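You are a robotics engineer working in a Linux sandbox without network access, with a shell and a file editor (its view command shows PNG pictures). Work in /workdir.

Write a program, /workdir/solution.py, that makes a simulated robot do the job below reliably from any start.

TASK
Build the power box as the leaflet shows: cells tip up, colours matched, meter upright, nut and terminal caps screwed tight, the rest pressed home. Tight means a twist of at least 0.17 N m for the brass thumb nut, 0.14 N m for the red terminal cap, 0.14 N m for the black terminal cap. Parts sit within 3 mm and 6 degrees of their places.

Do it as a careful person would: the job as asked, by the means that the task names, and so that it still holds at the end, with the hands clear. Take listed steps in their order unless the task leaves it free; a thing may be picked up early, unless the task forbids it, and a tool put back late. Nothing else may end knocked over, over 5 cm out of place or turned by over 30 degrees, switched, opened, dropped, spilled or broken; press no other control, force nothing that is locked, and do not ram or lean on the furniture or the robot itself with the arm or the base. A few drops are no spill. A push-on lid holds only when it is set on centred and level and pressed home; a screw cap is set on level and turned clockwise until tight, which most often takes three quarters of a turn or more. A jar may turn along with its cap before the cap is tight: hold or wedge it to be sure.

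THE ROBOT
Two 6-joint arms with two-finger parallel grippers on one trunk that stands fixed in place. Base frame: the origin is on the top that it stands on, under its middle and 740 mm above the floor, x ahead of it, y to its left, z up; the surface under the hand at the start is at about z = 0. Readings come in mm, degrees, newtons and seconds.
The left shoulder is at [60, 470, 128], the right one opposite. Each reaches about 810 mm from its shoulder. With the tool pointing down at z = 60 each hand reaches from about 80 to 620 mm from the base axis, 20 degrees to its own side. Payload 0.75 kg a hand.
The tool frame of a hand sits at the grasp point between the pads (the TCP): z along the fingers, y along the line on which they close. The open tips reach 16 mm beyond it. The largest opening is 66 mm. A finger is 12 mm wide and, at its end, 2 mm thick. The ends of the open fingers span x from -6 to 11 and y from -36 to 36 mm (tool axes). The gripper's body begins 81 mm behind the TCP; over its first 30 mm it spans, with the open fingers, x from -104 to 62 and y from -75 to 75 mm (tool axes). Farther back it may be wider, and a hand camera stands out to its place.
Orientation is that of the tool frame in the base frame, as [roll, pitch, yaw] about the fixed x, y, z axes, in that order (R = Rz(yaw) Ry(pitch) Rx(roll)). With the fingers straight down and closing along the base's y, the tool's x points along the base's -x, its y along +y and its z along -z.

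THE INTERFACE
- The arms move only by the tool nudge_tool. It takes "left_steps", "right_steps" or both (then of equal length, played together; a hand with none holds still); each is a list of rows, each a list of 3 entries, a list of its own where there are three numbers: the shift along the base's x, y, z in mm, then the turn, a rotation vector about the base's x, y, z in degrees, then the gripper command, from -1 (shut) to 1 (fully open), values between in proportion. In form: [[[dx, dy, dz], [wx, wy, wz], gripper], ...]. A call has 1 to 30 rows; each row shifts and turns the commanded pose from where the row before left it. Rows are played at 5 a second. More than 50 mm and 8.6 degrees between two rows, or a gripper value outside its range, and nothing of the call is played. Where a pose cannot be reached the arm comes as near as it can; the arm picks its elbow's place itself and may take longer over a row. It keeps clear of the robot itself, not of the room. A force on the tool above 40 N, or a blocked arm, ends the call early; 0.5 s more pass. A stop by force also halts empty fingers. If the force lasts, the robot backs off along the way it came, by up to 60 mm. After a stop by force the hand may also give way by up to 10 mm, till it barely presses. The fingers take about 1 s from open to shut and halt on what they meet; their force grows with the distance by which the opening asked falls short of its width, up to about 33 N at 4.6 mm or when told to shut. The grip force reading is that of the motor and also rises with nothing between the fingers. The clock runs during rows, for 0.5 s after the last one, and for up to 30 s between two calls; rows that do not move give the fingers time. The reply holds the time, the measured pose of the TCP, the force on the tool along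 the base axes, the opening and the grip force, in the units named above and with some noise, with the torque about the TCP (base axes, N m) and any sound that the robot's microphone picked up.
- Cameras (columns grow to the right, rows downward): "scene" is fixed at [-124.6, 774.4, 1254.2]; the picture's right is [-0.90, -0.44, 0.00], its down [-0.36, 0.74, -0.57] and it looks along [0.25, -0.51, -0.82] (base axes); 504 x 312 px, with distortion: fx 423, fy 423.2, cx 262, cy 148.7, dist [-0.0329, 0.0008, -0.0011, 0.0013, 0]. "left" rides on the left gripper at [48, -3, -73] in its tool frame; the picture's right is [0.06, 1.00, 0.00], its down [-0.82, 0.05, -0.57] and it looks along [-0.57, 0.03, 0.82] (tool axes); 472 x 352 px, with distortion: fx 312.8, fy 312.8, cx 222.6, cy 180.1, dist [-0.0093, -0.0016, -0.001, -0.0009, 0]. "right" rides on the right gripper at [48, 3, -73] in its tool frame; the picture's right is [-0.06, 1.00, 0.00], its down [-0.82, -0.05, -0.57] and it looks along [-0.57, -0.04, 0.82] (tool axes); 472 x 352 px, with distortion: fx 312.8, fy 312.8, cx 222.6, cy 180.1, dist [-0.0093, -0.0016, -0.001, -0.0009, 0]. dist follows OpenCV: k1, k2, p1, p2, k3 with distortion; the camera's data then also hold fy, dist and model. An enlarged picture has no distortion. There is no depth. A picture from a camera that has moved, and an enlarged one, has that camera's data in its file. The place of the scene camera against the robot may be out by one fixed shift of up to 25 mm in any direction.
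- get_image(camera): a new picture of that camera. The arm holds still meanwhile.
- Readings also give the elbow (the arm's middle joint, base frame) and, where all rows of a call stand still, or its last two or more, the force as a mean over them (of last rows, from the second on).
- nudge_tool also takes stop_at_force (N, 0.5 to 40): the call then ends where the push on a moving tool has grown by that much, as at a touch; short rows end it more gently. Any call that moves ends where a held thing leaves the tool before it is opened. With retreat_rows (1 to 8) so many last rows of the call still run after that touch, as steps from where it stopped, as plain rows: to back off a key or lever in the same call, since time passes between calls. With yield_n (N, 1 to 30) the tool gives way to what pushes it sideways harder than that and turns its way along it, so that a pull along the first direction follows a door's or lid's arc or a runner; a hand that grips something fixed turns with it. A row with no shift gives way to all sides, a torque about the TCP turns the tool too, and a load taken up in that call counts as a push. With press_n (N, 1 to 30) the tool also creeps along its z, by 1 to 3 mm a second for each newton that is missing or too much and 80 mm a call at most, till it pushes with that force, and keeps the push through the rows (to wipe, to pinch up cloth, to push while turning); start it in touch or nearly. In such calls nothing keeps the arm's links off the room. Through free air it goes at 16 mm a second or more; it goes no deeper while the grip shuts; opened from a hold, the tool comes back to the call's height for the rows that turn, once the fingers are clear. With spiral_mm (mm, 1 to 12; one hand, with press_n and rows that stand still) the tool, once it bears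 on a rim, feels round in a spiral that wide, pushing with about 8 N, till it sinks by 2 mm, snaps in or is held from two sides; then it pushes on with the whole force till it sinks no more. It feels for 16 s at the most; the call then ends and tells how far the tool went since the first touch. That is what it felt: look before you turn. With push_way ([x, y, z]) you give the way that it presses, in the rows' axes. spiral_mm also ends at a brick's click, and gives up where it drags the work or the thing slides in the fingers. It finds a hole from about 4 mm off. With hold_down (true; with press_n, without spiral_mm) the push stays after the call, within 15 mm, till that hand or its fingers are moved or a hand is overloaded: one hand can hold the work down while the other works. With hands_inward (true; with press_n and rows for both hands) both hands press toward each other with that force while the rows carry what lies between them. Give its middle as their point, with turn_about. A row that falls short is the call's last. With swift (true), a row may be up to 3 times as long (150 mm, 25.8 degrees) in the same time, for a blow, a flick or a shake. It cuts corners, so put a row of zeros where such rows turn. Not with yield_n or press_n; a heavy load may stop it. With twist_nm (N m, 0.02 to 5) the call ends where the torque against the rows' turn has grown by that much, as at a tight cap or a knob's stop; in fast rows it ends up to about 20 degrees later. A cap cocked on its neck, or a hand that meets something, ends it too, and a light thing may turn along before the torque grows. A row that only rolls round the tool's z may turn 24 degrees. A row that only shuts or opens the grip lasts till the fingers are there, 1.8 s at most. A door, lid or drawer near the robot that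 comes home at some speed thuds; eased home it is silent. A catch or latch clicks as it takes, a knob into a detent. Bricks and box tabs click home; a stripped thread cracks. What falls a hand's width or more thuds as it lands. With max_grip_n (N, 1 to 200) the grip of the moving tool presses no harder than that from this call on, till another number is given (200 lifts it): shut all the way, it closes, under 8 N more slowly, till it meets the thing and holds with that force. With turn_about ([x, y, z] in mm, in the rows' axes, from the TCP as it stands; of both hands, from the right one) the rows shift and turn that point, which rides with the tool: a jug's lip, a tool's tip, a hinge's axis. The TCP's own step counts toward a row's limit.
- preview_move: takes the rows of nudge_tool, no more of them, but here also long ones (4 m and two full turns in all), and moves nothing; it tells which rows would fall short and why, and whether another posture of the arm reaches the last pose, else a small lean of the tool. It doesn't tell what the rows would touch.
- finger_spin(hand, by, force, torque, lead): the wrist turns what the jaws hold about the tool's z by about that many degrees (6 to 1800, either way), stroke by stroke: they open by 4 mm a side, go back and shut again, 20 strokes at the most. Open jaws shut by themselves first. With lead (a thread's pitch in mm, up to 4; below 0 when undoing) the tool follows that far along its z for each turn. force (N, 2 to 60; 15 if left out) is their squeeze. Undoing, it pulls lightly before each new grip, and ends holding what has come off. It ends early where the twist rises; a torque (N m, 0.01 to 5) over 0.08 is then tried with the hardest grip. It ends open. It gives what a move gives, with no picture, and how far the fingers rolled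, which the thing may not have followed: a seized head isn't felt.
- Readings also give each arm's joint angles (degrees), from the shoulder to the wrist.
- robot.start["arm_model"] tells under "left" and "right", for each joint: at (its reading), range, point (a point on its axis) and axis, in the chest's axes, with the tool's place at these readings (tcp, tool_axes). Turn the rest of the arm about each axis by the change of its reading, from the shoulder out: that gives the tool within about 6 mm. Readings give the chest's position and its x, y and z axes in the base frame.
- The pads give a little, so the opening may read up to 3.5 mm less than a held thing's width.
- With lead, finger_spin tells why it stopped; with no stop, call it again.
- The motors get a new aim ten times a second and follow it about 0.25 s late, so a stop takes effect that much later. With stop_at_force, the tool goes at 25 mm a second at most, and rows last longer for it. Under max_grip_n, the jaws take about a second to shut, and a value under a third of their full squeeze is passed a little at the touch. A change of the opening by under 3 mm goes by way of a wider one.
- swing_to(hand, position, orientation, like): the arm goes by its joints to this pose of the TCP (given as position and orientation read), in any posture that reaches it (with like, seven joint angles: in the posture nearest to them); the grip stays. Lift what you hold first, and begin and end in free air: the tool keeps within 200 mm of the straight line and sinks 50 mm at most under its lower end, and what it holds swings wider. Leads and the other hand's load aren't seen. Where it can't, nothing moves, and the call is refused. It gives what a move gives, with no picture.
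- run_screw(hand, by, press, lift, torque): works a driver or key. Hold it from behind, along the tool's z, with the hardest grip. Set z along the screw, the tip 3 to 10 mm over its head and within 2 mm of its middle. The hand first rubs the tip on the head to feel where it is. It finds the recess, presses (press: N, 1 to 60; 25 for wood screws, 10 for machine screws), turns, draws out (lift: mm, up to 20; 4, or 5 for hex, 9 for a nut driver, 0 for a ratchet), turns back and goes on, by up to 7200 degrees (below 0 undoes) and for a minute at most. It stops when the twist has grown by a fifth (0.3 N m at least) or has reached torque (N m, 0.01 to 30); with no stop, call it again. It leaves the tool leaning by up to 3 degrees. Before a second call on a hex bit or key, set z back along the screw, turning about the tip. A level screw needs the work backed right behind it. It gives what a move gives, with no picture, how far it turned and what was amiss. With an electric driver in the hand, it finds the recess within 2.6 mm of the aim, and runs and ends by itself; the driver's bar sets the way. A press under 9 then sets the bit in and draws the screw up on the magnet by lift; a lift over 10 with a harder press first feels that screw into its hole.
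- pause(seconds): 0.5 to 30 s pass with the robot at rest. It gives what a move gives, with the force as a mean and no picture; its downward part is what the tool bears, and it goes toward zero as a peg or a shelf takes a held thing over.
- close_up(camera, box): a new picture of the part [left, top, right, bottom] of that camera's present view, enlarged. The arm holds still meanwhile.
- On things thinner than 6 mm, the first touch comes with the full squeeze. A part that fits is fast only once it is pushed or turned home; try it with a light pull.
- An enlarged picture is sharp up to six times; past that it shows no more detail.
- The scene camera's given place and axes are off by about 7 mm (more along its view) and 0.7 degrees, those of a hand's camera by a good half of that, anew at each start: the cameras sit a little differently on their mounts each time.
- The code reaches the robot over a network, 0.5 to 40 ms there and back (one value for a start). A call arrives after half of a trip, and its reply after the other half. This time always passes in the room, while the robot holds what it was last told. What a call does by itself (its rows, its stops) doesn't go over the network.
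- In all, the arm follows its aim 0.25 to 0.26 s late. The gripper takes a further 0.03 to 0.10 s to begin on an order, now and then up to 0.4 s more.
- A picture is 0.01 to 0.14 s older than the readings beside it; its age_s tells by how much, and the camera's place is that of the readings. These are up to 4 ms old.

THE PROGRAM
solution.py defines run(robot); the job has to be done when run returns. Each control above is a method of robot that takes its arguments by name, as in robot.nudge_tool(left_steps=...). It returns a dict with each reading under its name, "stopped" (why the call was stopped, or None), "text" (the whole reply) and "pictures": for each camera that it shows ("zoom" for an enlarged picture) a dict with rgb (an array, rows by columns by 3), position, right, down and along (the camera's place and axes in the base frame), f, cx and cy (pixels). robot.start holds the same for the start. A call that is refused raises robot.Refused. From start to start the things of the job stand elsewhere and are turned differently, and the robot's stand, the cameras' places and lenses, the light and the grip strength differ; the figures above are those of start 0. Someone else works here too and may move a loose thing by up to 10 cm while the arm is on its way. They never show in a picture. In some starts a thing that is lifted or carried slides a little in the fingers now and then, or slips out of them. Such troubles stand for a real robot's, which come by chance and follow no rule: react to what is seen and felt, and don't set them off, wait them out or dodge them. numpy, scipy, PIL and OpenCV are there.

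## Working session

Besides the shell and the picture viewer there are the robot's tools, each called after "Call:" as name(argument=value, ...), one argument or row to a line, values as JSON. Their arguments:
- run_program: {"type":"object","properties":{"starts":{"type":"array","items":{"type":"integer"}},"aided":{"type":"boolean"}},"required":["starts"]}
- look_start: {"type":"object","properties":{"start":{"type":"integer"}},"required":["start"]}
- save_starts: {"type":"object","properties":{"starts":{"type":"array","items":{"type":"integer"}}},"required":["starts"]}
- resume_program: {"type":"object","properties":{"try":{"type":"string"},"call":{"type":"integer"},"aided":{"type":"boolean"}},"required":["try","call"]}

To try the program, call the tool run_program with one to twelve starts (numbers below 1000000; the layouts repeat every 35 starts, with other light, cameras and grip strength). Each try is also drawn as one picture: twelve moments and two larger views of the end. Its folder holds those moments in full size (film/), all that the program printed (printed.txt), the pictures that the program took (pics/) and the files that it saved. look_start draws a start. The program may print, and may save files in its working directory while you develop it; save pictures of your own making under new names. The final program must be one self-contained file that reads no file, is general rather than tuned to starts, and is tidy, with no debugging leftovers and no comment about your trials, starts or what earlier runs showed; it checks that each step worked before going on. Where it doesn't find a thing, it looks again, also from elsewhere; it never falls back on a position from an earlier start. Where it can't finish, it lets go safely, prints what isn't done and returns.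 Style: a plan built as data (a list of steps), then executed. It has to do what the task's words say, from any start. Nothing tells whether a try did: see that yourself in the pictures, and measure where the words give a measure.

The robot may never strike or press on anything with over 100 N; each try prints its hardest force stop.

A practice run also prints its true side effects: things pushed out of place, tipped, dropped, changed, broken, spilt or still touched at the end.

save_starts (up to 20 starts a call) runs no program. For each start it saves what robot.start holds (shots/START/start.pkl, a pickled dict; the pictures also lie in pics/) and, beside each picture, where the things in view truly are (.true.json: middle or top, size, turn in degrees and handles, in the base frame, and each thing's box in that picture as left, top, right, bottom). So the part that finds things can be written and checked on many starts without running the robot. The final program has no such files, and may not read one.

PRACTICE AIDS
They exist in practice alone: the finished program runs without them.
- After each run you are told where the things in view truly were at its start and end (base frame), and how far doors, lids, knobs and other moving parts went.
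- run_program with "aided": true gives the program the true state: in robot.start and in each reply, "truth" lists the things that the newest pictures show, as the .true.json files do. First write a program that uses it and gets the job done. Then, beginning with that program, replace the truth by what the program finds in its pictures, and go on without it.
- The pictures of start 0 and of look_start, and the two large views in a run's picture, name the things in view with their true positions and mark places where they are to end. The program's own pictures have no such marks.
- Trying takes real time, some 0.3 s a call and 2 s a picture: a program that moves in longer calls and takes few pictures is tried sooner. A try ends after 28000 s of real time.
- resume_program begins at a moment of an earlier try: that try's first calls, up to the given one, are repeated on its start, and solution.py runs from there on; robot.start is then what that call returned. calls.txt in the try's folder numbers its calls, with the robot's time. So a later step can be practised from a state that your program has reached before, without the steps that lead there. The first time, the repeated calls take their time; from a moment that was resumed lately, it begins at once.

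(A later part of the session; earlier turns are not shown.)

```bash
cd /workdir && sed -n 1,260p src/l_skills.py
```

```text
# ---------------------------------------------------------------- taking, carrying and laying down

class Handler:
    def __init__(self, bench, scout):
        self.bench, self.scout, self.shunned, self.latest, self.portraits = bench, scout, [], None, []

    def locate(self, arm, thing):
        """Checks a loose part from close by; tells whether it lies about as was thought."""
        others, before = self.bench.bodies(thing), thing.T
        self.scout.confirm(thing, [Chart(arm.look(thing.middle, 2 * thing.shape.radius + 40), others)], [], others, 12)
        change = change_between(before, thing.T, thing.shape.middle)
        return norm(change[:3]) < 12 and norm(change[3:]) < 12

    def pick(self, thing, leg):
        """Grips a part; tells False if it lies otherwise than the leg was planned for."""
        arm, bench = leg.arm, self.bench
        arm.grip = min(leg.width + 12, WIDEST)
        self.shunned.append((arm, thing.T @ leg.pick))
        bench.travel(arm, arm.joints_for(bench.hover(arm, thing.T @ leg.pick, 40)), rest=1)
        if not self.locate(arm, thing):
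            self.shunned.pop()
            return False
        goal = thing.T @ leg.pick
        goal = shift(z=max(0.0, -lowest_point(goal))) @ goal
        arm.follow(arm.line(bench.hover(arm, goal, 30)))
        arm.follow(arm.line(goal @ shift(z=-1)), pace=0.3)
        arm.settle(goal, 0.9, 1.5, 1.2, PAD)
        others = bench.bodies(thing)
        chart = Chart(arm.look(thing.middle, 2 * thing.shape.radius + 6), others)
        found = examine([chart], thing.kind, thing.T, others, 2)
        LOG("  between view", chart.view.number, found.score, found.share, change_between(thing.T, found.T, thing.shape.middle))  #DBG
        FIT(chart.view, thing.kind, found.T)  #DBG
        if found.score < 0.25:
            raise Failed(f"the {thing.kind.name} is not between the fingers")
        thing.T = found.T @ leg.pick @ inv(leg.release)
        arm.open(0)
        LOG("  gripped", arm.opening, "of", leg.width)  #DBG
        if not -4.5 < arm.opening - leg.width < 2:
            arm.open(min(leg.width + 12, WIDEST))
            raise Failed(f"the fingers missed the {thing.kind.name}")
        self.shunned.pop()
        slip = change_between(np.eye(4), inv(thing.T @ leg.release) @ arm.tool_at(chart.view.q), PAD)
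        arm.held, arm.hold, arm.bite = thing, inv(leg.release @ moved(np.eye(4), PAD, slip * [1, 0, 1, 0, 1, 0])), arm.opening
        self.portraits = [Portrait(chart.view, thing.shape, thing.T, others)]
        return True

    def gauge(self, arm):
        """Measures how the part sits in the fingers, in which it may have slid or swivelled; tells whether that worked."""
        thing, shape, others = arm.held, arm.held.shape, self.bench.bodies()
        view = arm.look(apply(arm.tool @ arm.hold, shape.middle), 2 * shape.radius + 14)
        guess, grip = arm.tool @ arm.hold, arm.tool @ pose(swing(EZ, SIGHT), PAD)
        T, likeness = trace(self.portraits, view, guess, grip, others)
        LOG("  gauge view", view.number, likeness, change_between(inv(grip) @ guess, inv(grip) @ T, apply(inv(arm.hold), PAD)))  #DBG
        if shape.radius > 45:
            found = fit([view], shape, T, spread(1, 0.7), others, reaches=(10, 6, 3))
            T, likeness = found.T, max(likeness, found.score)
        if thing.kind.dial:
            T = fit([view], shape, dialled(view, thing.kind, T), spread(0.1, (0.1, 0.1, 3), T), others, reaches=(6, 3)).T
        FIT(view, thing.kind, T)  #DBG
        if likeness < 0.24:
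            return False
        arm.hold, self.portraits[1:] = inv(arm.tool) @ T, [Portrait(view, shape, T, others)]
        return True

    def withdraw(self, arm, distance):
        """Lifts a hand that has a load, and draws an empty one back."""
        way = EZ if arm.held else -arm.tool[:3, 2]
        stations = arm.line(shift(*(way * distance)) @ arm.tool)
        arm.follow(stations[:1] + [q for q in stations[1:] if arm.leeway(q) > -6], 0.3)

    def put(self, arm, target):
        """Lays the held part down on the table; by feel, if it is not held as the target needs it."""
        thing, bench = arm.held, self.bench
        bench.travel(arm, arm.joints_for(bench.hover(arm, target @ inv(arm.hold), 25)), 1, arm.line(shift(z=25) @ arm.tool))
        if self.gauge(arm) and norm(gap(arm.tool @ arm.hold, target)[1]) < 15:
            goal = target @ inv(arm.hold)
            arm.follow(arm.line(shift(z=7) @ goal), pace=0.3)
            arm.settle(goal, 5, 2, 0.6, apply(arm.hold, thing.shape.middle), sinking=True)
            arm.sink(arm.tool[2, 3] - goal[2, 3] + 3)
        else:
            thing.plain = False
            while lowest_point(arm.tool) > 6 and arm.sink(6):
                pass
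        thing.T = pose(target[:3, :3], [*(arm.tool @ arm.hold)[:2, 3], target[2, 3]])
        LOG("  put", PS(arm.tool @ arm.hold), PS(target))  #DBG
        arm.release(12)
        self.withdraw(arm, 40)

    def lay_aside(self, arm):
        """Lays the held part down where its present hold allows it: flat if that can be done."""
        thing, choices, cloud = arm.held, [], self.bench.cloud()
        spins = [pose(rz(spin)) for spin in range(0, 360, 30 if thing.kind.round else thing.kind.period)]
        for (place, room), yaw in itertools.product(free_places(self.bench, thing), range(0, 360, 30)):
            down = pose(rz(yaw) @ DOWN, [*place, 0])
            targets = [(200, shift(z=-lowest_point(down, arm.load)) @ down @ arm.hold)]
            targets += [(40 * (R is not UPRIGHT), thing.kind.resting(rz(yaw) @ R, *place) @ spin) for R in thing.kind.stands for spin in spins]
            for toll, target in targets:
                tool = target @ inv(arm.hold)
                q = arm.joints_for(tool)
                if arm.leeway(q) > 5 and lowest_point(tool) > -1 and abs(tool[2, 1]) < 0.3 and tool[2, 2] < -0.4 and trunk_room(tool) > 20:
                    choices.append((toll + angle(tool[:3, 2], -EZ) + 900 / room + np.abs(q - arm.q).max() / 10, target))
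        for _, target in sorted(choices, key=lambda choice: choice[0]):
            if self.bench.room(cloud, target @ inv(arm.hold), arm.opening + 12) > 5:
                return self.put(arm, target)
        raise Failed(f"there is no place to lay the {thing.kind.name} down")

    def make_room(self, thing, goal, cost):
        """Moves a neighbour aside that hinders the taking of a part; tells whether it did."""
        bench = self.bench
        near = {other: other.shape.distance(apply(inv(other.T), [thing.middle]))[0] for other in bench.standing(thing)
                if other.kind.grips and not other.carrier}
        for other in sorted((other for other in near if near[other] < 130), key=near.get)[:3]:
            if next_leg(bench, thing, goal, self.shunned, [other]).cost + 2 * LEG_COST < cost:
                for place in places_aside(bench, other, thing):
                    leg = next_leg(bench, other, place, self.shunned)
                    if leg.last:
                        if self.pick(other, leg):
                            self.put(leg.arm, place)
                        return True
        return False

    def fetch(self, site):
        """Gets a part into a hand that can bring it to its place, changing the grip on the table if need be."""
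        name = site.step.part
        for _ in range(9):
            loose = [thing for thing in self.scout.ranked(name) if thing.carrier is None]
            if not loose:
                self.scout.search(name)
                continue
            thing = min(loose, key=lambda thing: (thing is not self.latest, thing.T[2, 2] < 0.9, -self.bench.elbow_room(thing)))
            self.latest = thing
            if not thing.plain and thing.kind in SMALL:
                self.scout.study(thing)
            self.bench.clear_around(thing, 12)
            leg = next_leg(self.bench, thing, site.frame, self.shunned)
            if leg.cost > 3.5 * LEG_COST and self.make_room(thing, site.frame, leg.cost):
                continue
            if leg.arm is None:
                self.bench.clear_around(thing, 35)
                raise Failed(f"no hand can take the {name} to its place")
            if thing.shape is HOOD and leg.last:
                site.come_over(leg.arm, shift(z=25) @ site.frame @ leg.release)
            if self.pick(thing, leg):
                if leg.last:
                    return leg.arm
                self.put(leg.arm, leg.target)
        raise Failed(f"no good hold of the {name} was got")


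# ---------------------------------------------------------------- fitting a part into its place

class Site:
    """The place of one part in the box. Heights count from where the part is home."""

    def __init__(self, handler, step):
        self.handler, self.bench, self.step = handler, handler.bench, step
        self.carrier, self.kind = self.bench.named(step.onto)[0], KINDS[step.part]
        self.thing, self.arm, self.fitter, self.grasp = None, None, None, None
        self.sounds_before, self.turned, self.sure = 0, 0.0, False

    @property
    def frame(self):
        return self.carrier.T @ shift(*self.step.place)

    def offset(self):
        return inv(self.frame) @ self.arm.tool @ self.arm.hold

    def height(self):
        return self.offset()[2, 3]

    def tool(self, height, aside=(0, 0)):
        return self.frame @ shift(*aside, height) @ inv(self.arm.hold)

    def latched(self):
        return self.step.snaps and "snap" in self.arm.heard[self.sounds_before:]

    def sight(self, strict=False, height=None):
        """Measures where the base or the hood is, as this hand's camera has it; by the part too, if its height is given."""
        arm, carrier = self.arm, self.carrier
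        view, (shape, floor) = arm.look(), (LID, 12) if carrier.shape is HOOD else (BASE, 0)
        level = rz(heading(carrier.T[:, 0]))
        guess = pose(level, [*(self.frame[:3, 3] - level @ self.step.place)[:2], floor])
        others = self.bench.bodies(carrier) + ([(arm.held.shape, arm.tool @ arm.hold)] if arm.held else [])
        if height is not None:
            shape = Shape(*shape.prisms, *self.kind.shape.placed(*self.step.place + height * EZ))
            others = self.bench.bodies(carrier, self.thing)
        found = fit([view], shape, guess, spread((3, 3, 1), (0.3, 0.3, 1.5)), others)
        if found.score < 0.45:
            start = max((slid(view, shape, guess @ pose(rz(turn)), 12, others) for turn in (-4, -2, 0, 2, 4)),
                        key=lambda start: start[1])[0]
            again = fit([view], shape, guess, spread((10, 10, 1), (0.3, 0.3, 4)), others, start=start)
            found = max(found, again, key=lambda found: found.score)
        LOG("  sight view", view.number, found.score, found.count, change_between(carrier.T, found.T, self.step.place), PS(found.T))  #DBG
        FIT(view, carrier.kind, found.T)  #DBG
        if found.count > 40 and found.score > 0.3:
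            carrier.T = found.T
        elif found.count > 40 and strict:
            raise Lost(carrier, "has been moved")

    def come_over(self, arm, tool, first=()):
        """Goes to a tool pose over the box, making sure from a safe height that the box is still there."""
        self.arm, q = arm, arm.joints_for(tool)
        for high in raised(arm, q, apply(self.carrier.T, self.carrier.shape.high)[2] + 12)[-1:]:
            self.bench.travel(arm, high, 1, first)
            before, first = self.carrier.T, ()
            self.sight(strict=True)
            q = arm.joints_for(self.carrier.T @ inv(before) @ tool)
        self.bench.travel(arm, q, 1, first)
        self.sight(strict=True)

    def insert(self, arm):
        """Taps the held part down where its hole most likely is, till it goes in and home."""
        self.arm, step, scale, taps = arm, self.step, max(1.0, self.kind.shape.radius / 55), []
        self.approach()
        for _ in range(12):
            self.measure()
            if norm(rotvec(self.offset())) > 9 or norm(self.offset()[:2, 3]) > 12:
                self.approach()
                self.measure()
            point, (aside, rim) = arm.hold[:3, 3], self.next_tap(taps, scale)
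            level = min(self.height(), step.depth)
            arm.settle(self.tool(level, aside), 0.55 * scale, 1, 1.2 / scale, point, sinking=True)
            LOG("  over", PS(self.offset()), aside, rim)  #DBG
            WITNESS(self, arm, "over")  #DBG
            self.sounds_before = len(arm.heard)
            arm.sink(self.height() - level + 5)
            if self.height() > level - 3.5:
                arm.push(4, point)
            LOG("  SUNK", step.part, len(taps), step.depth - self.height(), PS(self.offset()))  #DBG
            taps.append((*self.offset()[:3, 3], self.height() < rim))
            if self.height() < rim and self.seat(point, rim):
                break
            arm.sink(min(self.height() - step.depth - 5, -5))
        else:
            raise Failed(f"the {step.part} did not go in")
        self.turned, self.sure = 0.0, (self.latched() or step.twist > 0) and self.aligned(self.offset())
        self.thing, self.fitter, self.grasp = arm.held, arm, inv(arm.hold)
        self.thing.own, self.thing.carrier, self.thing.score = shift(*step.place), self.carrier, 1.0
        arm.release(4)
        self.handler.withdraw(arm, 45)

    def approach(self):
        arm, depth = self.arm, self.step.depth
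        self.check_hold()
        self.come_over(arm, self.bench.hover(arm, self.tool(depth), 25), arm.line(shift(z=25) @ arm.tool))
        self.handler.gauge(arm)
        self.check_hold()
        arm.follow(arm.line(self.tool(max(self.height() - 4, depth + 15))))
        arm.follow(arm.line(self.tool(depth + 7)), pace=0.3)

    def measure(self):
        if not self.handler.gauge(self.arm):
            raise Failed(f"the {self.step.part} has turned in the fingers")
        self.sight()

    def check_hold(self):
        room = self.bench.room(self.bench.cloud(), self.tool(max(0, self.step.depth - 6)), self.arm.opening)
        if room < -4 or self.arm.leeway(self.arm.joints_for(self.tool(0))) < -6 or self.tool(0)[2, 2] > -0.3:
            raise Failed(f"the {self.step.part} cannot be brought to its place as it is held")
```

```bash
cd /workdir && sed -n 260,520p src/l_skills.py
```

```text
    def next_tap(self, taps, scale):
        """From where the taps ended and whether they were pushed on: the likeliest place of the hole, and the height
        under which the part is in it. A part that lands too high is farther from the camera than was thought."""
        ray = (inv(self.frame) @ self.arm.tool)[:3, :3] @ SIGHT
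        excess = np.clip(max([height for _, _, height, _ in taps], default=0) - self.step.depth - 0.5, 0, 3.5)
        rim = self.step.depth + 0.7 * excess - (1.2 if self.step.snaps else 3)
        places = square(0, 18, 0.25).reshape(-1, 2)
        odds = (1 + (norm(places) ** 2 - 0.5 * (places @ unit(ray[:2])) ** 2) / 3) ** -2.5
        places = places * scale - 0.5 * excess * ray[:2]
        for x, y, height, pushed in taps:
            odds *= 1 - (0.5 if pushed else 0.88 * (height > rim)) * np.exp(-(norm(places - [x, y]) / (1.05 * scale)) ** 4)
        return places[odds.argmax()], rim

    def seat(self, point, rim):
        """Pushes the part on, harder where it halts too early; tells whether it got as far as it should."""
        arm, step, force = self.arm, self.step, 4.0
        while force < (16 if step.snaps and self.height() < rim - 3 else 8) and not (self.latched() and self.height() < 4):
            before = self.height()
            arm.push(force, point, self.tool(max(0, before - 5), self.offset()[:2, 3]) if before > 3 and not step.twist else None)
            LOG("  pushed", force, PS(self.offset()), arm.bearing())  #DBG
            if arm.stopped or self.height() < -4:
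                break
            if self.height() > before - 1:
                force += 3.5 if step.snaps or (self.height() > 6 and not step.twist) else np.inf
        arm.send([arm.q])
        self.measure()
        LOG("  entered", PS(self.offset()), arm.heard[self.sounds_before:])  #DBG
        WITNESS(self, arm, "in")  #DBG
        if self.latched():
            return self.height() < step.depth - 3
        return self.height() < (rim if step.twist else 5) and norm(self.offset()[:2, 3]) < 8 and angle(self.offset()[:3, 2], EZ) < 15

    def inspect(self):
        """The pose of the fitted part, counted from home; None if it does not show there."""
        self.sight()
        shape, others = self.kind.shape, self.bench.bodies(self.thing)
        view = self.arm.look(self.thing.middle, 2 * shape.radius + 25)
        found = max((fit([view], shape, self.frame @ shift(z=height), spread((0.2, 0.2, 3), 4), others, reaches=(12, 7, 4), ground=None)
                     for height in np.arange(0, self.step.depth + 1, 3)), key=lambda found: found.score)
        T = found.T
        if self.kind.dial:
            T = fit([view], shape, dialled(view, self.kind, T), spread(0.3, (0.3, 0.3, 3), T), others, reaches=(6, 3)).T
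        LOG("  INSPECT", self.step.part, "view", view.number, found.score, found.count, PS(inv(self.frame) @ T))  #DBG
        FIT(view, self.kind, T)  #DBG
        WITNESS(self, self.arm, "after")  #DBG
        return inv(self.frame) @ T if found.score > 0.27 else None

    def press(self):
        """Presses on the part's top with the shut fingers."""
        arm, top = self.arm, apply(self.frame, self.kind.shape.high[2] * EZ)
        tip = TIP_CORNERS.mean(0) - 4 * EX * np.clip(5 * arm.tool[2, 0], -1, 1)
        tool = pose(arm.tool[:3, :3], top - arm.tool[:3, :3] @ tip)
        arm.follow(arm.line(shift(z=20) @ tool), pace=0.5)
        arm.open(0)
        arm.follow(arm.line(shift(z=10) @ tool), pace=0.4)
        arm.settle(tool, 1.2, 2, 3, tip, sinking=True)
        self.sounds_before = len(arm.heard)
        arm.sink(arm.tool[2, 3] - tool[2, 3] + 2)
        for force in (6, 11, 15):
            if not self.latched():
                arm.push(force, tip)
        LOG("  PRESSED", self.step.part, apply(arm.tool, tip) - top, arm.heard[self.sounds_before:])  #DBG
        arm.send([arm.q])
        self.handler.withdraw(arm, 35)

    def upright(self, arm, height, roll):
        """Joint positions with the fingers around the part's rim, as straight down as the arm's reach allows."""
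        point = apply(self.frame, self.kind.grips[0].point + EZ * height)
        tools = [pose(rot(arm.outward(point) * lean) @ DOWN, point) @ shift(z=5.5 - TIP) for lean in np.arange(0, 8, 0.25)]
        q = arm.joints_for(np.array(tools))
        return np.append(q[np.argmax(np.minimum(q[:, 2], JOINT_LOW[2])), :5], roll)

    def screw(self):
        """Turns a nut or cap down its thread, stroke by stroke, till it is tight. One that binds early is backed off."""
        arm = max(self.bench.arms, key=lambda arm: 10 * (arm is self.arm) - max(norm(self.frame[:3, 3] - SHOULDER[arm.hand]), 480))
        arm.grip = width = self.kind.grips[0].width + 8
        height = max(0.0, self.step.turns - self.turned) * THREAD_PITCH
        self.come_over(arm, arm.tool_at(self.upright(arm, height + 25, -160)))
        arm.follow([self.upright(arm, height + 20, -160)])
        arm.follow([self.upright(arm, height + 1, -160)], pace=0.3)
        for stroke in range(16):
            self.sight(height=height)
            arm.settle(arm.tool_at(self.upright(arm, height, arm.q[5])), 0.9, 1.2, 0.9, 10 * EZ, tries=5)
            arm.open(0)
            if abs(arm.opening - width + 9) > 3.5:
                arm.open(width)
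                raise Failed(f"the fingers missed the {self.step.part}")
            arm.push(1.5, 10 * EZ, rows=1)
            start, tight = arm.q[5], self.wind()
            if tight and stroke < 6 and self.turned + (arm.q[5] - start) / 360 < self.step.turns - 1.2:
                LOG("  BINDS", self.turned, arm.q[5] - start)  #DBG
                tight = not arm.roll(start - 5 - arm.aim[5])
            self.turned += (arm.q[5] - start) / 360
            height = max(0.0, self.step.turns - self.turned) * THREAD_PITCH
            LOG("  stroke", stroke, arm.q[5] - start, "w", arm.opening, "Mz", arm.torque[2], "turned", self.turned, apply(inv(self.frame), arm.tool[:3, 3]))  #DBG
            if arm.torque[2] > 0.1:
                arm.send([arm.q])
            arm.open(width)
            WITNESS(self, arm, "stroke")  #DBG
            if tight:
                return self.handler.withdraw(arm, 40)
            arm.roll(-163 - arm.q[5])
        raise Failed(f"the {self.step.part} did not get tight")

    def wind(self):
        """One stroke: fast while the thread runs free, and by small steps once it grips. Tells whether it is tight."""
        arm, twists, need = self.arm, [], self.step.twist
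        while arm.aim[5] < 158:
            if not twists or (len(twists) > 3 and max(twists[-3:]) < 0.1):
                twists = [0.0]
                arm.roll(163 - arm.aim[5], twist_nm=0.06)
                continue
            arm.roll(8)
            twists.append((arm.torque[2] + np.radians(arm.aim[5] - arm.q[5]) * STIFFNESS[5]) / 2)
            LOG("   twist", arm.q[5], arm.torque[2], np.radians(arm.aim[5] - arm.q[5]) * STIFFNESS[5])  #DBG
            if np.mean(twists[-2:]) > 1.6 * need + 0.06 or (len(twists) > 8 and min(twists[-8:]) > need + 0.06):
                return True
        return False

    def build(self):
        """Fits the part unless it is in already, screws or presses it home as need be, and makes sure that it is."""
        step = self.step
        if self.thing is None:
            self.insert(next((arm for arm in self.bench.arms if arm.held), None) or self.handler.fetch(self))
        else:
            self.sure = False
            self.go_back()
        if self.kind.shape is HOOD:
            return self.press()
        height = 0.0 if self.sure else self.check(step.depth)
        if step.twist:
            self.screw()
            if self.turned < step.turns - 1.2:
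                self.check(3)
        elif not self.latched() and (step.snaps or height > 3):
            self.press()
            self.check(step.depth if self.latched() else -np.inf if step.snaps else 3)

    def check(self, most):
        """The height of the part. Where a glance does not show it in its place, at most so high, it is studied.
        One that is amiss counts as loose again."""
        thing, offset = self.thing, self.inspect()
        if offset is None or offset[2, 3] > most or not self.aligned(offset):
            self.loosen()
            self.handler.scout.study(thing, self.carrier)
            offset = inv(self.frame) @ thing.T
            LOG("  CHECKED", PS(offset))  #DBG
            if offset[2, 3] > max(most, 2.5) or norm(offset[:2, 3]) > 3.5 or not self.aligned(offset):
                raise Failed(f"the {self.step.part} does not sit in its place")
            self.thing, thing.own, thing.carrier = thing, shift(*self.step.place), self.carrier
            self.go_back()
        return offset[2, 3]

    def loosen(self):
        self.thing.own, self.thing.carrier, self.thing.plain = self.thing.T, None, True
        self.handler.latest, self.thing = self.thing, None

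    def aligned(self, offset):
        return angle(offset[:3, 2], EZ) < 14 and (self.kind.shape is not METER or abs(heading(offset[:, 0])) < 5)

    def go_back(self):
        self.fitter.grip = 40
        self.come_over(self.fitter, self.bench.hover(self.fitter, self.frame @ self.grasp, 45))


class Builder:
    def __init__(self, robot):
        self.heard, self.sites, self.unheard = [], [], 0
        self.arms = [Arm(robot, hand, self.heard) for hand in HANDS]
        self.bench = Bench(self.arms)
        self.scout = Scout(self.bench, Counter([step.part for step in PLAN] + ["base", "tray"]))
        self.handler = Handler(self.bench, self.scout)

    def prepare(self):
        for arm in self.arms:
            arm.follow([arm.home])
            arm.parked = True
        self.scout.take_stock()

    def persist(self, action):
        """Does something, and tries again after putting right what went wrong."""
        trouble = None
        for _ in range(9):
            try:
                if trouble:
                    self.recover(trouble)
                return action()
            except Failed as error:
                trouble = error
                LOG("TROUBLE", error)  #DBG
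        raise trouble

    def recover(self, trouble):
        for arm in self.arms:
            if not arm.parked and lowest_point(arm.tool, arm.load) < 150:
                if not arm.held and arm.grip < arm.opening - 3:
                    arm.release(8)
                self.handler.withdraw(arm, 35)
        if self.handler.latest:
            self.handler.latest.plain = False
        if isinstance(trouble, Lost):
            self.scout.recover(trouble.thing)
        else:
            for arm in self.arms:
                if arm.held:
                    self.handler.lay_aside(arm)

    def carry_out(self, step):
        """Builds a part in and fastens what came loose by it. A hood that will not catch again is lifted and set on anew."""
        site = Site(self.handler, step)
        self.handler.shunned.clear()
        self.persist(site.build)
        self.sites.append(site)
        self.persist(self.refasten)
        if self.hood and self.open_catches() > 0:
            LOG("RESEAT")  #DBG
            self.hood.loosen()
            self.persist(self.hood.build)
        self.unheard += self.open_catches()

    @property
    def hood(self):
        return next((site for site in self.sites if site.kind.shape is HOOD), None)

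    def open_catches(self):
        """How many of the parts that snap home have newly come loose, to judge by the sounds."""
        return sum(site.step.snaps for site in self.sites) - self.heard.count("snap") + self.heard.count("pop") - self.unheard

    def refasten(self):
        """Presses fitted parts home again till each catch that let go has been heard to take."""
        sites = [site for site in self.sites[::-1] if site.step.snaps]
        if self.hood:
            sites = [self.hood, *sites[:sites.index(self.hood) + 1]]
        for site in sites:
            if self.open_catches() > 0:
                site.go_back()
                site.press()

    def finish(self):
        """Presses the hood once more, since the work on top of it can loosen it."""
        self.hood.go_back()
        self.hood.press()

    def stand_back(self):
        """Lays down what the hands still hold, and takes them clear of the work."""
        self.recover(None)
        for arm in self.arms:
            if not arm.parked:
                self.bench.travel(arm, arm.home)
```

```bash
cd /workdir && cat src/e_arm.py src/k_scout.py
```

```text
# ---------------------------------------------------------------- one arm with its gripper and camera

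ROW_SHIFT, ROW_TURN = 46.0, 8.2
PARKED = np.array([0.0, -12, 95, -15, 90, 90])           # the left arm out of the way, its camera facing the work
LAG = np.array([0.14, 0.22, 0.37, 0.17, 0.17, 0.17])     # a moving joint without load stops this short of its aim
STICK = np.array([0.18, 0.15, 0.2, 0.22, 0.3, 0.27])     # a joint at rest needs its aim this much farther away
SCATTER = np.array([0.1, 0.12, 0.14, 0.12, 0.15, 0.17])  # and lands this far from where it should
STIFFNESS = np.array([43, 200, 227, 78, 37, 10.4])       # N m for each radian that a joint is off its aim


class Failed(Exception):
    """A step did not work this time."""


class Lost(Failed):
    """A thing is no longer where it was known to be."""

    def __init__(self, thing, how):
        super().__init__(f"the {thing.kind.name} {how}")
        self.thing = thing


class Arm:
    """Poses are true ones: errors holds what corrects the joint readings, the tool and the camera's mount."""

    def __init__(self, robot, hand, heard):
        self.robot, self.hand, self.side = robot, hand, 1 if hand == "left" else -1
        self.errors, self.gains, self.grip = np.zeros(18), np.ones(3), WIDEST
        self.held, self.hold, self.bite, self.heard = None, None, 0.0, heard
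        self.home, self.parked, self.wall = PARKED * [self.side, 1, 1, self.side, 1, self.side], False, 100.0
        self.note(robot.start)
        self.aim, self.axis = self.q.copy(), self.order(self.q)[:3, 2]
        self.lens = View(robot.start["pictures"][hand])
        self.given_mount, self.bias = inv(fk(hand, self.q)) @ self.lens.read, np.eye(4)
        self.lens.reading, self.lens.opening = self.q, WIDEST
        self.adopt(self.lens)

    def note(self, reply):
        reading = {key[len(self.hand) + 1:]: value for key, value in reply.items() if key.startswith(self.hand + "_")}
        self.reply, self.opening = reply, reading["opening"]
        self.force, self.torque = np.array(reading["force"]), np.array(reading["torque"])
        self.stopped = reply.get("stopped") or "out of reach" * ("hand out of reach" in reply.get("text", ""))
        R = Rotation.from_euler("xyz", reading["orientation"], degrees=True).as_matrix()
        self.q = self.refined(np.delete(reading["joint angles"], 2) * SENSE[self.hand], pose(R, reading["position"]))

    def refined(self, q, read_tool):
        """The joint angles behind a reading of the tool's pose, which is finer than their own."""
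        finer = ik(self.hand, read_tool)
        return finer if np.abs(finer - q).max() < 6 else q

    def tool_at(self, q, errors=None):
        errors = self.errors if errors is None else errors
        return fk(self.hand, q + errors[:6]) @ nudge(errors[6:12])

    def mount(self, errors=None):
        return nudge((self.errors if errors is None else errors)[12:]) @ self.given_mount

    def joints_for(self, T):
        return ik(self.hand, T @ inv(nudge(self.errors[6:12]))) - self.errors[:6]

    def outward(self, point):
        """The axis about which the tool leans away from the shoulder."""
        return np.cross(unit((point - SHOULDER[self.hand]) * [1, 1, 0]), EZ)

    def leeway(self, q):
        """Degrees that are left to the nearest end of a joint's range, or till the upper arm backs into a wall."""
        backing = self.side * UPPER_ARM * np.sin(np.radians(q[..., :2])).prod(-1)
        return np.minimum(np.minimum(q - JOINT_LOW, JOINT_HIGH - q).min(-1), (self.wall - backing - 46) / 4)

    @property
    def tool(self):
        return self.tool_at(self.q)

    @property
    def load(self):
        """Shape and pose in the tool frame of what the hand holds."""
        return self.held and (self.held.shape, self.hold)

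    @property
    def command(self):
        return float(np.clip(self.grip / WIDEST * 2 - 1, -1, 1))

    def sag(self, q):
        """How far the arm's weight turns each joint from what it is told."""
        elbow, wrist, tool = links(self.hand, q)
        elbow, wrist, hand = (np.array([elbow, wrist, wrist + 80 * tool[:3, 2]]) - SHOULDER[self.hand]) @ rz(q[0])[:, 0]
        return np.array([0, (4 * hand + 3 * elbow + wrist) / 2550, (hand - elbow) / 800, 0, (hand - wrist) / 800, 0])

    def lag(self, q):
        """How far short of its aim friction stops each joint; at the shoulder it grows with the load."""
        return LAG + 0.55 * self.sag(q) * np.eye(6)[1]

    def bearing(self):
        """The force with which the tool bears down, after a move downward."""
        lever = links(self.hand, self.q)[1] - SHOULDER[self.hand]
        return -(np.cross(lever, self.force) + self.torque) @ rz(self.q[0])[:, 1] / norm(lever[:2]) - 3.2

    def order(self, aim):
        """The pose to ask for so that the joints aim at these angles."""
        return fk(self.hand, aim - self.sag(aim))

    def ask(self, control, **arguments):
        """Calls the robot and notes what its microphone picked up."""
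        try:
            reply = getattr(self.robot, control)(**arguments)
        except self.robot.Refused as refusal:
            raise Failed(f"the robot refused a call: {refusal}") from refusal
        for line in reply["text"].splitlines():
            self.heard += re.findall("snap|pop|thud|crack", line) if line.startswith("heard: ") else []
        return reply

    def call(self, control, **arguments):
        self.note(self.ask(control, **arguments))
        if self.stopped:
            self.aim = self.q + self.sag(self.q) * bool(self.reply["stopped"])
            self.axis = self.order(self.aim)[:3, 2]
        TRACE(self, control, arguments)  #DBG
        if self.held and (self.opening < self.bite - 5 or "left the tool" in self.stopped):
            self.held.T = self.tool @ self.hold
            thing, self.held = self.held, None
            raise Lost(thing, "slipped out of the fingers")

    def send(self, aims=(), rest=0, **limits):
        """Plays joint aims as rows and tells whether they all ran."""
        rows, command = [], self.command
        for aim in aims:
            step, turn = gap(self.order(self.aim), self.order(aim))
            count = int(max(norm(step) / 49.5, norm(turn) / 8.5)) + 1
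            rows += [[(step / count).tolist(), (turn / count).tolist(), command]] * count
            self.aim, self.axis = np.array(aim), rot(turn) @ self.axis
        rows += [[[0, 0, 0], [0, 0, 0], command]] * rest
        for first in range(0, len(rows), 30):
            self.call("nudge_tool", **{self.hand + "_steps": rows[first:first + 30]}, **limits)
            if self.stopped:
                return False
        return True

    def anchor(self, before):
        """After a move in free air, the joints' friction tells where their aims must lie."""
        went, lag, lead = self.q - before, self.lag(self.q), self.aim - self.q
        likely = np.where(np.abs(went) > 0.2, lag * np.sign(went), np.clip(lead, -lag - STICK, lag + STICK))
        self.aim = self.q + likely + 0.65 * np.clip(lead - likely, -1.2, 1.2)
        self.axis = unit(6 * self.axis + self.order(self.aim)[:3, 2])

    def timetable(self, stations, pace=1.0):
        """One joint aim for each row on the way through the stations, easing off and in."""
        dense = np.vstack([self.q] + [np.linspace(a, b, int(np.abs(b - a).max() / 3) + 2)[1:]
                                      for a, b in zip([self.q, *stations], stations)])
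        tools = [fk(self.hand, q) for q in dense]
        rows = np.cumsum([0] + [max(norm(step) / ROW_SHIFT, norm(turn) / ROW_TURN, 1e-6) / pace
                                for step, turn in map(gap, tools, tools[1:])])
        count = int(rows[-1] + 2.05) if rows[-1] > 0.4 else 1
        speeds = np.minimum.reduce([np.ones(count), 0.6 + np.arange(count), 0.35 + 0.65 * np.arange(count)[::-1]])
        marks = np.cumsum(speeds) / speeds.sum() * rows[-1]
        return np.column_stack([np.interp(marks, rows, column) for column in dense.T])

    def follow(self, stations, pace=1.0, rest=0):
        """Goes through joint positions in free air."""
        aims = self.timetable(stations, pace)
        before = aims[-3].copy() if len(aims) > 2 else self.q
        aims += [self.lag(q) for q in aims] * np.clip(np.diff(aims, axis=0, prepend=[self.q]) / 0.15, -1, 1)
        if not self.send(aims, rest):
            raise Failed(f"the {self.hand} arm was stopped: {self.stopped}")
        self.anchor(before)

    def line(self, T, start=None):
        """Joint positions along the straight way to a tool pose."""
        start = self.tool if start is None else start
        count = int(norm(T[:3, 3] - start[:3, 3]) / 15) + 1
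        return [self.joints_for(blend(start, T, (i + 1) / count)) for i in range(count)]

    def miss(self, q, T, point):
        """Shift and turn from the tool at q to the pose T, for a point of the tool; and their slopes by joint."""
        here = self.tool_at(q)
        slopes = [change_between(here, self.tool_at(q + 0.01 * way), point) * 100 for way in np.eye(6)]
        return change_between(here, T, point), np.column_stack(slopes)

    def settle(self, T, across=0.8, up=1.5, turn=1.2, point=(0, 0, 0), sinking=False, tries=8):
        """Servos onto a pose, each time with the joints that promise most. Sinking leaves height to the shoulder."""
        allowed = np.array([across, across, up, turn, turn, turn])
        joints = (0, 2, 3, 4, 5) if sinking else range(6)
        for _ in range(tries):
            miss, slopes = self.miss(self.q, T, point)
            if sinking:
                along = slopes[:, 1] / slopes[2, 1]
                miss, slopes = miss - along * miss[2], slopes - np.outer(along * [1, 1, 0, 1, 1, 1], slopes[2])
            LOG("   settle", miss)  #DBG
            miss, slopes = miss / allowed, slopes / allowed[:, None]
            if norm(miss[:2]) < 1 and np.abs(miss).max() < 1:
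                return True
            choices = []
            for some in (list(c) for count in range(1, 7) for c in itertools.combinations(joints, count)):
                step = np.zeros(6)
                step[some] = np.linalg.lstsq(slopes[:, some], miss, rcond=None)[0]
                step = np.sign(step) * np.clip(np.abs(step), STICK, 6)
                choices.append((norm(miss - slopes @ step) ** 2 + np.sum((slopes * SCATTER)[:, some] ** 2), step))
            step, before = min(choices, key=lambda choice: choice[0])[1], self.q
            ahead = np.maximum(np.abs(step) + self.lag(before), (self.aim - before) * np.sign(step) + 0.1)
            if not self.send([before + np.sign(step) * ahead]):
                raise Failed(f"the {self.hand} arm was stopped: {self.stopped}")
            self.anchor(before)
        return False

    def strain(self, q, force, point):
        """How far the aims must lie beyond q for a point of the tool to exert a force."""
        slopes = self.miss(q, np.eye(4), point)[1][:3]
        strain = np.degrees(np.degrees(force @ slopes) / 1000 / STIFFNESS)
        return strain + np.clip(strain, -self.lag(q), self.lag(q))

    def push(self, force, point, T=None, rows=2):
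        """Presses down with a point of the tool, where it is or on the way to a pose."""
        q = self.q if T is None else self.joints_for(T)
        return self.send(np.linspace(self.aim, q + self.strain(q, -EZ * force, point), rows + 1)[1:])

    def roll(self, degrees, pace=23.0, **limits):
        """Turns the last joint alone, clockwise as the hand looks, and tells whether it got all the way."""
        count = int(abs(degrees) / pace) + 1
        self.aim = self.aim + np.eye(6)[5] * degrees
        row = [[0, 0, 0], (self.axis * degrees / count).tolist(), self.command]
        self.call("nudge_tool", **{self.hand + "_steps": [row] * count}, **limits)
        return not self.stopped

    def sink(self, distance):
        """Lowers the tool by the shoulder alone, so that no other joint breaks loose; tells whether it met nothing."""
        level, rate = self.tool[2, 3] - distance, self.miss(self.q, self.tool, np.zeros(3))[1][2, 1]
        for extra in (0, 1, 3):
            way = np.eye(6)[1] * ((self.lag(self.q)[1] - extra / rate) * np.sign(distance) - distance / rate)
            self.send(np.linspace(self.q, self.q + way, int(abs(distance) / 5) + 3)[1:])
            left = self.tool[2, 3] - level
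            LOG("   sink", distance, "left", left, "bearing", self.bearing())  #DBG
            if left * np.sign(distance) < 1.2 or self.bearing() > 3.5:
                return left < 1.2
            distance = left
        return False

    def release(self, slack):
        self.held = None
        self.open(min(self.opening + 1 + slack, WIDEST))

    def open(self, width):
        self.grip = width
        self.send(rest=1)

    def look(self, point=None, span=None):
        """A picture of the whole view, or of span mm around a point."""
        size = self.lens.size
        half, centre = size / 2, size / 2
        if point is not None:
            self.lens.camera = self.tool @ self.mount()
            half = half * np.clip(span * self.lens.scale(point) / size[1], 1 / 6, 1)
            centre = np.clip(self.lens.project(point), half, size - half)
        frame = np.round(np.concatenate([centre - half, centre + half])).astype(int).tolist()
        view = View(self.ask("close_up", camera=self.hand, box=frame)["pictures"]["zoom"])
        view.arm, view.reading, view.opening = self, self.q, self.opening
        self.q = self.adopt(view).q
        KEEP(self, view)  #DBG
        return view

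    def adopt(self, view):
        """Gives one of this arm's pictures its joint angles, its true camera pose and its finger mask."""
        view.q = self.refined(view.reading, self.bias @ view.read @ inv(self.given_mount))
        view.camera, view.hidden = self.mount(), np.zeros_like(view.hidden)
        for hull in Jaws(view.opening).hulls():
            outline = cv2.convexHull(np.round(view.project(hull)).astype(np.int32))
            cv2.fillConvexPoly(view.hidden, outline, 1)
            cv2.polylines(view.hidden, [outline], True, 1, int(5 + view.f / 150))
        view.camera = self.tool_at(view.q) @ self.mount()
        return view

    def gazes(self, point, distances, slants):
        """Joint positions, high over the table, at which the camera looks at a point; and the camera's poses."""
        mount, tools = self.mount(), []
        for turn, slant, roll in itertools.product(range(-75, 76, 25), slants, range(-90, 91, 45)):
            R = rz(heading(point - SHOULDER[self.hand]) + turn) @ ry(35 - slant) @ DOWN
            R = rot(R @ mount[:3, 2] * roll) @ R
            tools += [pose(R, point - R @ (mount[:3, 2] * distance + mount[:3, 3])) for distance in distances]
        tools = np.array(tools)
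        q = self.joints_for(tools)
        x, y, z = np.moveaxis(tools[:, :3, :3] @ np.vstack([BODY_CORNERS, TIP_CORNERS]).T + tools[:, :3, 3:], 1, 0)
        free = (z > np.where(x > 430, 290, 190)) & (np.hypot(x, y) > 120) & (np.abs(y) < 540) & (x > 0) & (x < 540)
< truncated lines 281-316 >
... """Takes the cameras around till the cells have been in view, keeping off the stations that were used before.
        Yields a picture from each place."""
        wanted, least = cells.astype(float), 0.015 * cells.sum()
        while True:
            choices = []
            for arm in (arm for arm in self.arms if not arm.held):
                q, eyes, sees = self.outlooks[arm]
                gain = sees @ wanted * np.all([norm(eyes - eye) > 50 for eye in stations], 0)
                worth = gain / (300 + 250 * arm.parked + np.abs(q - arm.q).max(1))
                choices.append((worth.max(), gain[worth.argmax()], arm, worth.argmax()))
            _, gain, arm, best = max(choices, key=lambda choice: choice[0])
            if gain <= least:
                return
            q, eye, sees = (column[best] for column in self.outlooks[arm])
            stations.append(eye)
            if self.visit(arm, q):
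                wanted[sees] = 0
                yield arm.look()

    def visit(self, arm, q, opening=WIDEST):
        arm.grip = opening
        try:
            self.bench.travel(arm, q, rest=1)
        except Failed:
            return False
        return True

    def calibrate(self):
        """Finds the base and calibrates both arms on it; gives the views of the table that were taken."""
        stations, base = [], None
        for view in itertools.chain(*(self.tour(norm(TABLE - [330, 0, 0]) < reach, stations) for reach in (220, 400, 900))):
            view.arm.gains = white_balance([view])
            base = spot_base(Chart(view))
            if base is not None:
                break
        else:
            raise Failed("the base was not found")
        close, views = [], []
        for arm in sorted(self.arms, key=lambda arm: arm.parked):
            options = arm.gazes(base[:3, 3] + 20 * EZ, (330, 420, 520), (10, 25, 40, 55))[0]
            options, chosen, whole = options[np.abs(options[:, 5]) < 120], [arm.q], []
            for _ in range(5):
                chosen.append(options[np.argmax(np.min([norm((options - q) * [2, 2, 1, 1, 1, 0.6]) for q in chosen], 0))])
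            for q, opening in zip(sorted(chosen[1:], key=lambda q: -q[5] * arm.q[5]), (WIDEST, 30, WIDEST, WIDEST, WIDEST)):
                if not self.visit(arm, q, opening):
                    continue
                if opening < WIDEST:
                    whole.append(arm.look())
                    arm.open(WIDEST)
                whole.append(arm.look())
                arm.gains = white_balance(whole)
                spotted = spot_base(Chart(whole[-1]))
                base = base if spotted is None else spotted
                close.append((arm.look(base[:3, 3] + 30 * EZ, 240), base))
            reconcile(arm, whole)
            calibrate_mount(arm, whole)
            views += whole
        base = calibrate_joints(self.arms, [s for s in (sight_base(view, T, True) for view, T in close) if s], base)
        base = calibrate_joints(self.arms, [s for s in (sight_base(view, base, False) for view, _ in close) if s], base)
        LOG("calib", DBG["calib"], PS(base))  #DBG
        self.bench.things = [Thing(KINDS["base"], base)]
        return [view.arm.adopt(view) for view in views]

    def map_table(self, views):
        """Takes the table's ends for walls, what hides its far side for propped leaflets, and other strangers for heaps."""
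        bench, known = self.bench, self.certain()
        space = MAP + np.multiply.outer([0, 20, 40], EZ)[:, None, None]
        paints = np.array([Chart(view, known).at(view.project(np.vstack(space))) for view in views])
        seen, wood, card = (mask.sum(0).reshape(space.shape[:3]) for mask in (paints != UNSEEN, among(WOOD)[paints], among(CARD)[paints]))
        parts = np.vstack([ROBOT_BODY] + [apply(thing.T, thing.shape.cloud) for thing in bench.things
                                          if thing.score > LIKELY or thing.kind not in SMALL])
        explained = cKDTree(parts[:, :2]).query(MAP[..., :2], distance_upper_bound=14)[0] < 14
        regions = ndimage.label(ndimage.binary_opening(wood[0] > 0.1 * seen[0]))[0]
        table = regions == np.bincount(regions[regions > 0]).argmax()
        bench.low[1], bench.high[0] = min(MAP[table, 1].min(), -570), max(MAP[table, 0].max(), 650)
        for arm in self.arms:
            arm.wall = max(arm.wall, (arm.side * (MAP[table, 1] - SHOULDER[arm.hand][1])).max())
        beyond = ~ndimage.binary_fill_holes(table | explained)
        beyond = beyond[tuple(ndimage.distance_transform_edt((seen[0] == 0) & ~explained, return_indices=True)[1])]
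        beyond = ndimage.binary_opening(beyond & (MAP[..., 0] > 430), np.ones((2, 2)))
        height = 2.5 * (MAP[..., 0] - np.maximum.accumulate(np.where(beyond, 0, MAP[..., 0])))
        heaps = ndimage.binary_opening((wood + 0.6 * card < 0.34 * seen) & ~explained & ~beyond, np.ones((1, 2, 2)))
        heaps[2] &= heaps[1]
        clutter = np.vstack([(MAP + height[..., None] * EZ)[beyond & (height < 290)], space[heaps] + 10 * EZ])
        bench.clutter = clutter[(clutter[:, 0] > 0) & (bench.indoors(clutter) > 0)]
        bench.doubtful = MAP[~table & ~explained]

    def take_stock(self):
        self.map_table(self.calibrate() + self.survey(self.stock, 3))
        for thing in self.bench.things:
            rolls = thing.kind.round and thing.shape is not CELL and thing.T[2, 2] < 0.9
            thing.plain = thing.shape.radius > 45 or (thing.score >= SURE and not rolls and not self.bench.uneven(thing.T[:3, 3]))

    def ranked(self, name):
        """The things of a kind that are most likely the real ones."""
        return sorted(self.bench.named(name), key=lambda thing: -thing.score)[:self.stock.get(name, 4)]

    def certain(self, *without):
        return [(thing.shape, thing.T) for thing in self.bench.standing(*without)
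                if thing.score >= (SURE if thing.kind in SMALL else PLAUSIBLE) and thing in self.ranked(thing.kind.name)]

    def enter(self, thing):
        """Lists a thing that was seen, unless a better sighting claims its place."""
        if thing:
            thing.score -= 0.08 * sum(other.kind is thing.kind and clash(other, thing) for other in self.refuted)
            rivals = [other for other in self.bench.standing() if clash(other, thing)]
            weight = {other: other.score + (other.kind not in SMALL) for other in [thing, *rivals]}
            if thing.score >= PLAUSIBLE and max(weight, key=weight.get) is thing:
                self.bench.things = [other for other in self.bench.things if other not in rivals] + [thing]

    def scan(self, view):
        """Lists what a view shows. Small parts are told apart in enlarged pictures."""
        bench, tried = self.bench, []
        for kind in (KINDS["hood"], KINDS["tray"]):
            if not any(thing.score > 0.9 for thing in bench.named(kind.name)):
                known = [body for body in self.certain() if body[0] is not kind.shape]
                chart = Chart(view, known)
                for patch, kinds in leads(chart, [kind]):
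                    self.enter(identify(bench, [chart], kinds, patch, known))

        def fresh(chart):
            for patch, kinds in leads(chart, SMALL):
                place = chart.view.on_level(patch.pixel, 20)
                if chart.at(patch.pixel[None, None])[0, 0] != UNSEEN and not any(
                        colours == patch.colours and norm(place - other) < 12 for colours, other in tried):
                    yield patch, kinds, place

        for _, _, centre in fresh(Chart(view, self.certain())):
            chart = Chart(view.arm.look(centre, 140), self.certain())
            for patch, kinds, place in fresh(chart):
                tried.append((patch.colours, place))
                thing = identify(bench, [chart], kinds, patch, self.certain())
                self.enter(thing)
                if thing and thing.score >= SURE:
                    chart.strike(thing.shape, thing.T)

    def survey(self, names, laps, near=None):
        """Looks around, first near a place if one is given, till all parts of these kinds have been seen; gives the views."""
        def complete(level):
            return all(sum(thing.score >= level for thing in self.bench.named(name)) >= self.stock[name] for name in names)

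        stations, views, everywhere = [], [], np.ones(len(TABLE), bool)
        rounds = [] if near is None else [norm(TABLE[:, :2] - near[:2]) < reach for reach in (120, 120, 220)]
        for cells in rounds + [everywhere] * laps:
            for view in self.tour(cells, stations):
                self.scan(view)
                views.append(view)
                if near is not None and complete(SURE):
                    break
            if complete(LIKELY):
                break
        self.bench.things = [thing for thing in self.bench.things if thing in self.ranked(thing.kind.name) or thing.score >= SURE]
        LOG("survey", len(stations), ["%s %.2f %d,%d%s" % (t.kind.name, t.score, *t.middle[:2], " lying" * int(t.T[2, 2] < .9)) for t in self.bench.things if t.score < 1])  #DBG
        return views

    def circle(self, thing, others, carrier):
        """Charts of a part from above and from two sides. A carrier under it sets their cameras right."""
        bench, charts = self.bench, []
        arm = min(self.arms, key=lambda arm: norm(thing.middle - SHOULDER[arm.hand]) + 100 * arm.parked)
        q, cameras = arm.gazes(thing.middle, (280, 340, 400), range(-30, 46, 15))
        ways = unit(cameras[:, :3, 3] - thing.middle)
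        blocked = [np.isfinite(render(others, (corner + thing.middle) / 2, ways)[0]) for corner in apply(thing.T, thing.shape.corners)]
        bother = 0.7 * np.mean(blocked, 0) + norm(cameras[:, :3, 3] - thing.middle) / 3000
        fresh, apart = ways[:, 2], np.ones(len(q))
        for _ in range(3):
            best = np.argmax(fresh - bother - np.abs(q - arm.q).max(1) / 1500)
            fresh = apart = np.minimum(apart, np.minimum(norm(ways - ways[best]), 0.6))
            if self.visit(arm, q[best]):
                view = arm.look(thing.middle, 2 * thing.shape.radius + (110 if carrier else 60))
                if carrier:
                    found = fit([view], carrier.shape, carrier.T, spread(2, 0.5), bench.bodies(carrier), start=slid(view, carrier.shape, carrier.T, 6)[0])
                    view.camera = carrier.T @ inv(found.T) @ view.camera
                charts.append(Chart(view, others))
        if not charts:
            raise Failed(f"the {thing.kind.name} cannot be looked at")
        return charts

    def study(self, thing, carrier=None):
        """Learns for sure what a part is and how it lies."""
        others = self.certain(thing)
        charts = self.circle(thing, others, carrier)
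        hints = [(0, Patch(PAINTS, charts[0].view.project(thing.middle), 0, False), [thing.kind])]
        hints += [(i, patch, kinds) for i, chart in enumerate(charts[:2])
                  for patch, kinds in leads(chart, SMALL if thing.score < SURE else [thing.kind])
                  if norm(chart.view.on_level(patch.pixel, thing.middle[2]) - thing.middle) < 35]
        sightings = [identify(self.bench, charts[i:] + charts[:i], kinds, patch, others) for i, patch, kinds in hints]
        self.confirm(thing, charts, sightings, others)
        thing.plain = True

    def confirm(self, thing, charts, sightings, others, reach=4.0):
        """Gives a part the pose that fits the charts best, unless they show nothing or something else there."""
        before, found = thing.T, examine(charts, thing.kind, thing.T, others, reach)
        score = found.score + 0.06 if thing.plain else found.score * (0.45 + 0.55 * found.share)
        best = max((other for other in [Thing(thing.kind, found.T, score), *sightings] if other and norm(other.middle - thing.middle) < 40),
                   key=lambda other: other.score, default=Thing(thing.kind, before, 0.0))
        LOG("  locate" if thing.plain else "  STUDY", thing.kind.name, "view", charts[0].view.number, found.score, found.share, "known", thing.score, "best", best.kind.name, best.score, change_between(before, best.T, thing.shape.middle), PS(best.T))  #DBG
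        DBG["best"] = [FIT(chart.view, best.kind, best.T) for chart in charts] and best  #DBG
        if best.kind is not thing.kind or best.score < np.clip(1 - thing.score, 0.38, 0.47):
            self.refuted.append(thing)
            raise Lost(thing, "is not where it was seen")
        alike = (best.T @ pose(rz(turn)) for turn in range(0, 360, thing.kind.period))
        thing.T, thing.score = min(alike, key=lambda T: norm(gap(before, T)[1])), max(thing.score, best.score, SURE)

    def search(self, name):
        """Looks the whole table over anew for a kind of part of which none is left in the list."""
        self.searches[name] += 1
        if self.searches[name] > 2:
            raise Failed(f"no {name} was found")
        self.bench.things = [thing for thing in self.bench.things
                             if thing.carrier or thing.kind not in SMALL or thing.score >= SURE * self.searches[name]]
        self.survey([name], 2)

    def recover(self, thing):
        """Finds a thing again that is not where it was."""
        if thing.shape is BASE or (thing.shape is HOOD and thing.carrier):
            return self.follow_base(thing)
        self.bench.things = [other for other in self.bench.things if other is not thing]
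        self.survey([thing.kind.name], 1, thing.middle)

    def follow_base(self, carrier):
        """Finds the base with all that is built onto it, by the edges of the base or of its hood."""
        bench, stations = self.bench, []
        parts = [prism for thing in bench.things if thing.carrier is carrier for prism in thing.shape.placed(*thing.own[:3, 3])[:2]]
        whole = Shape(*carrier.shape.prisms, *parts)
        for reach in (100, 100, 150, 150, 250):
            for view in self.tour(norm(TABLE[:, :2] - carrier.T[:2, 3]) < reach, stations):
                chart = Chart(view)
                T = max((chart.match(whole, carrier.T @ pose(rz(turn)), 130) for turn in range(-48, 49, 6)),
                        key=lambda match: match.score).T
                close, others = view.arm.look(apply(T, whole.middle), 260), [(Shape(*parts), T)] if parts else []
                T = max((slid(close, carrier.shape, T @ pose(rz(turn)), 15, others) for turn in range(-6, 7, 2)),
                        key=lambda found: found[1])[0]
                found = fit([close], carrier.shape, T, spread((10, 10, 3), (0.3, 0.3, 3)), others, reaches=(8, 5, 3))
                LOG("follow", close.number, found.score, PS(found.T), "was", PS(carrier.T))  #DBG
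                if found.score > 0.4:
                    carrier.T = found.T
                    return
        raise Lost(carrier, "was not found again")
```

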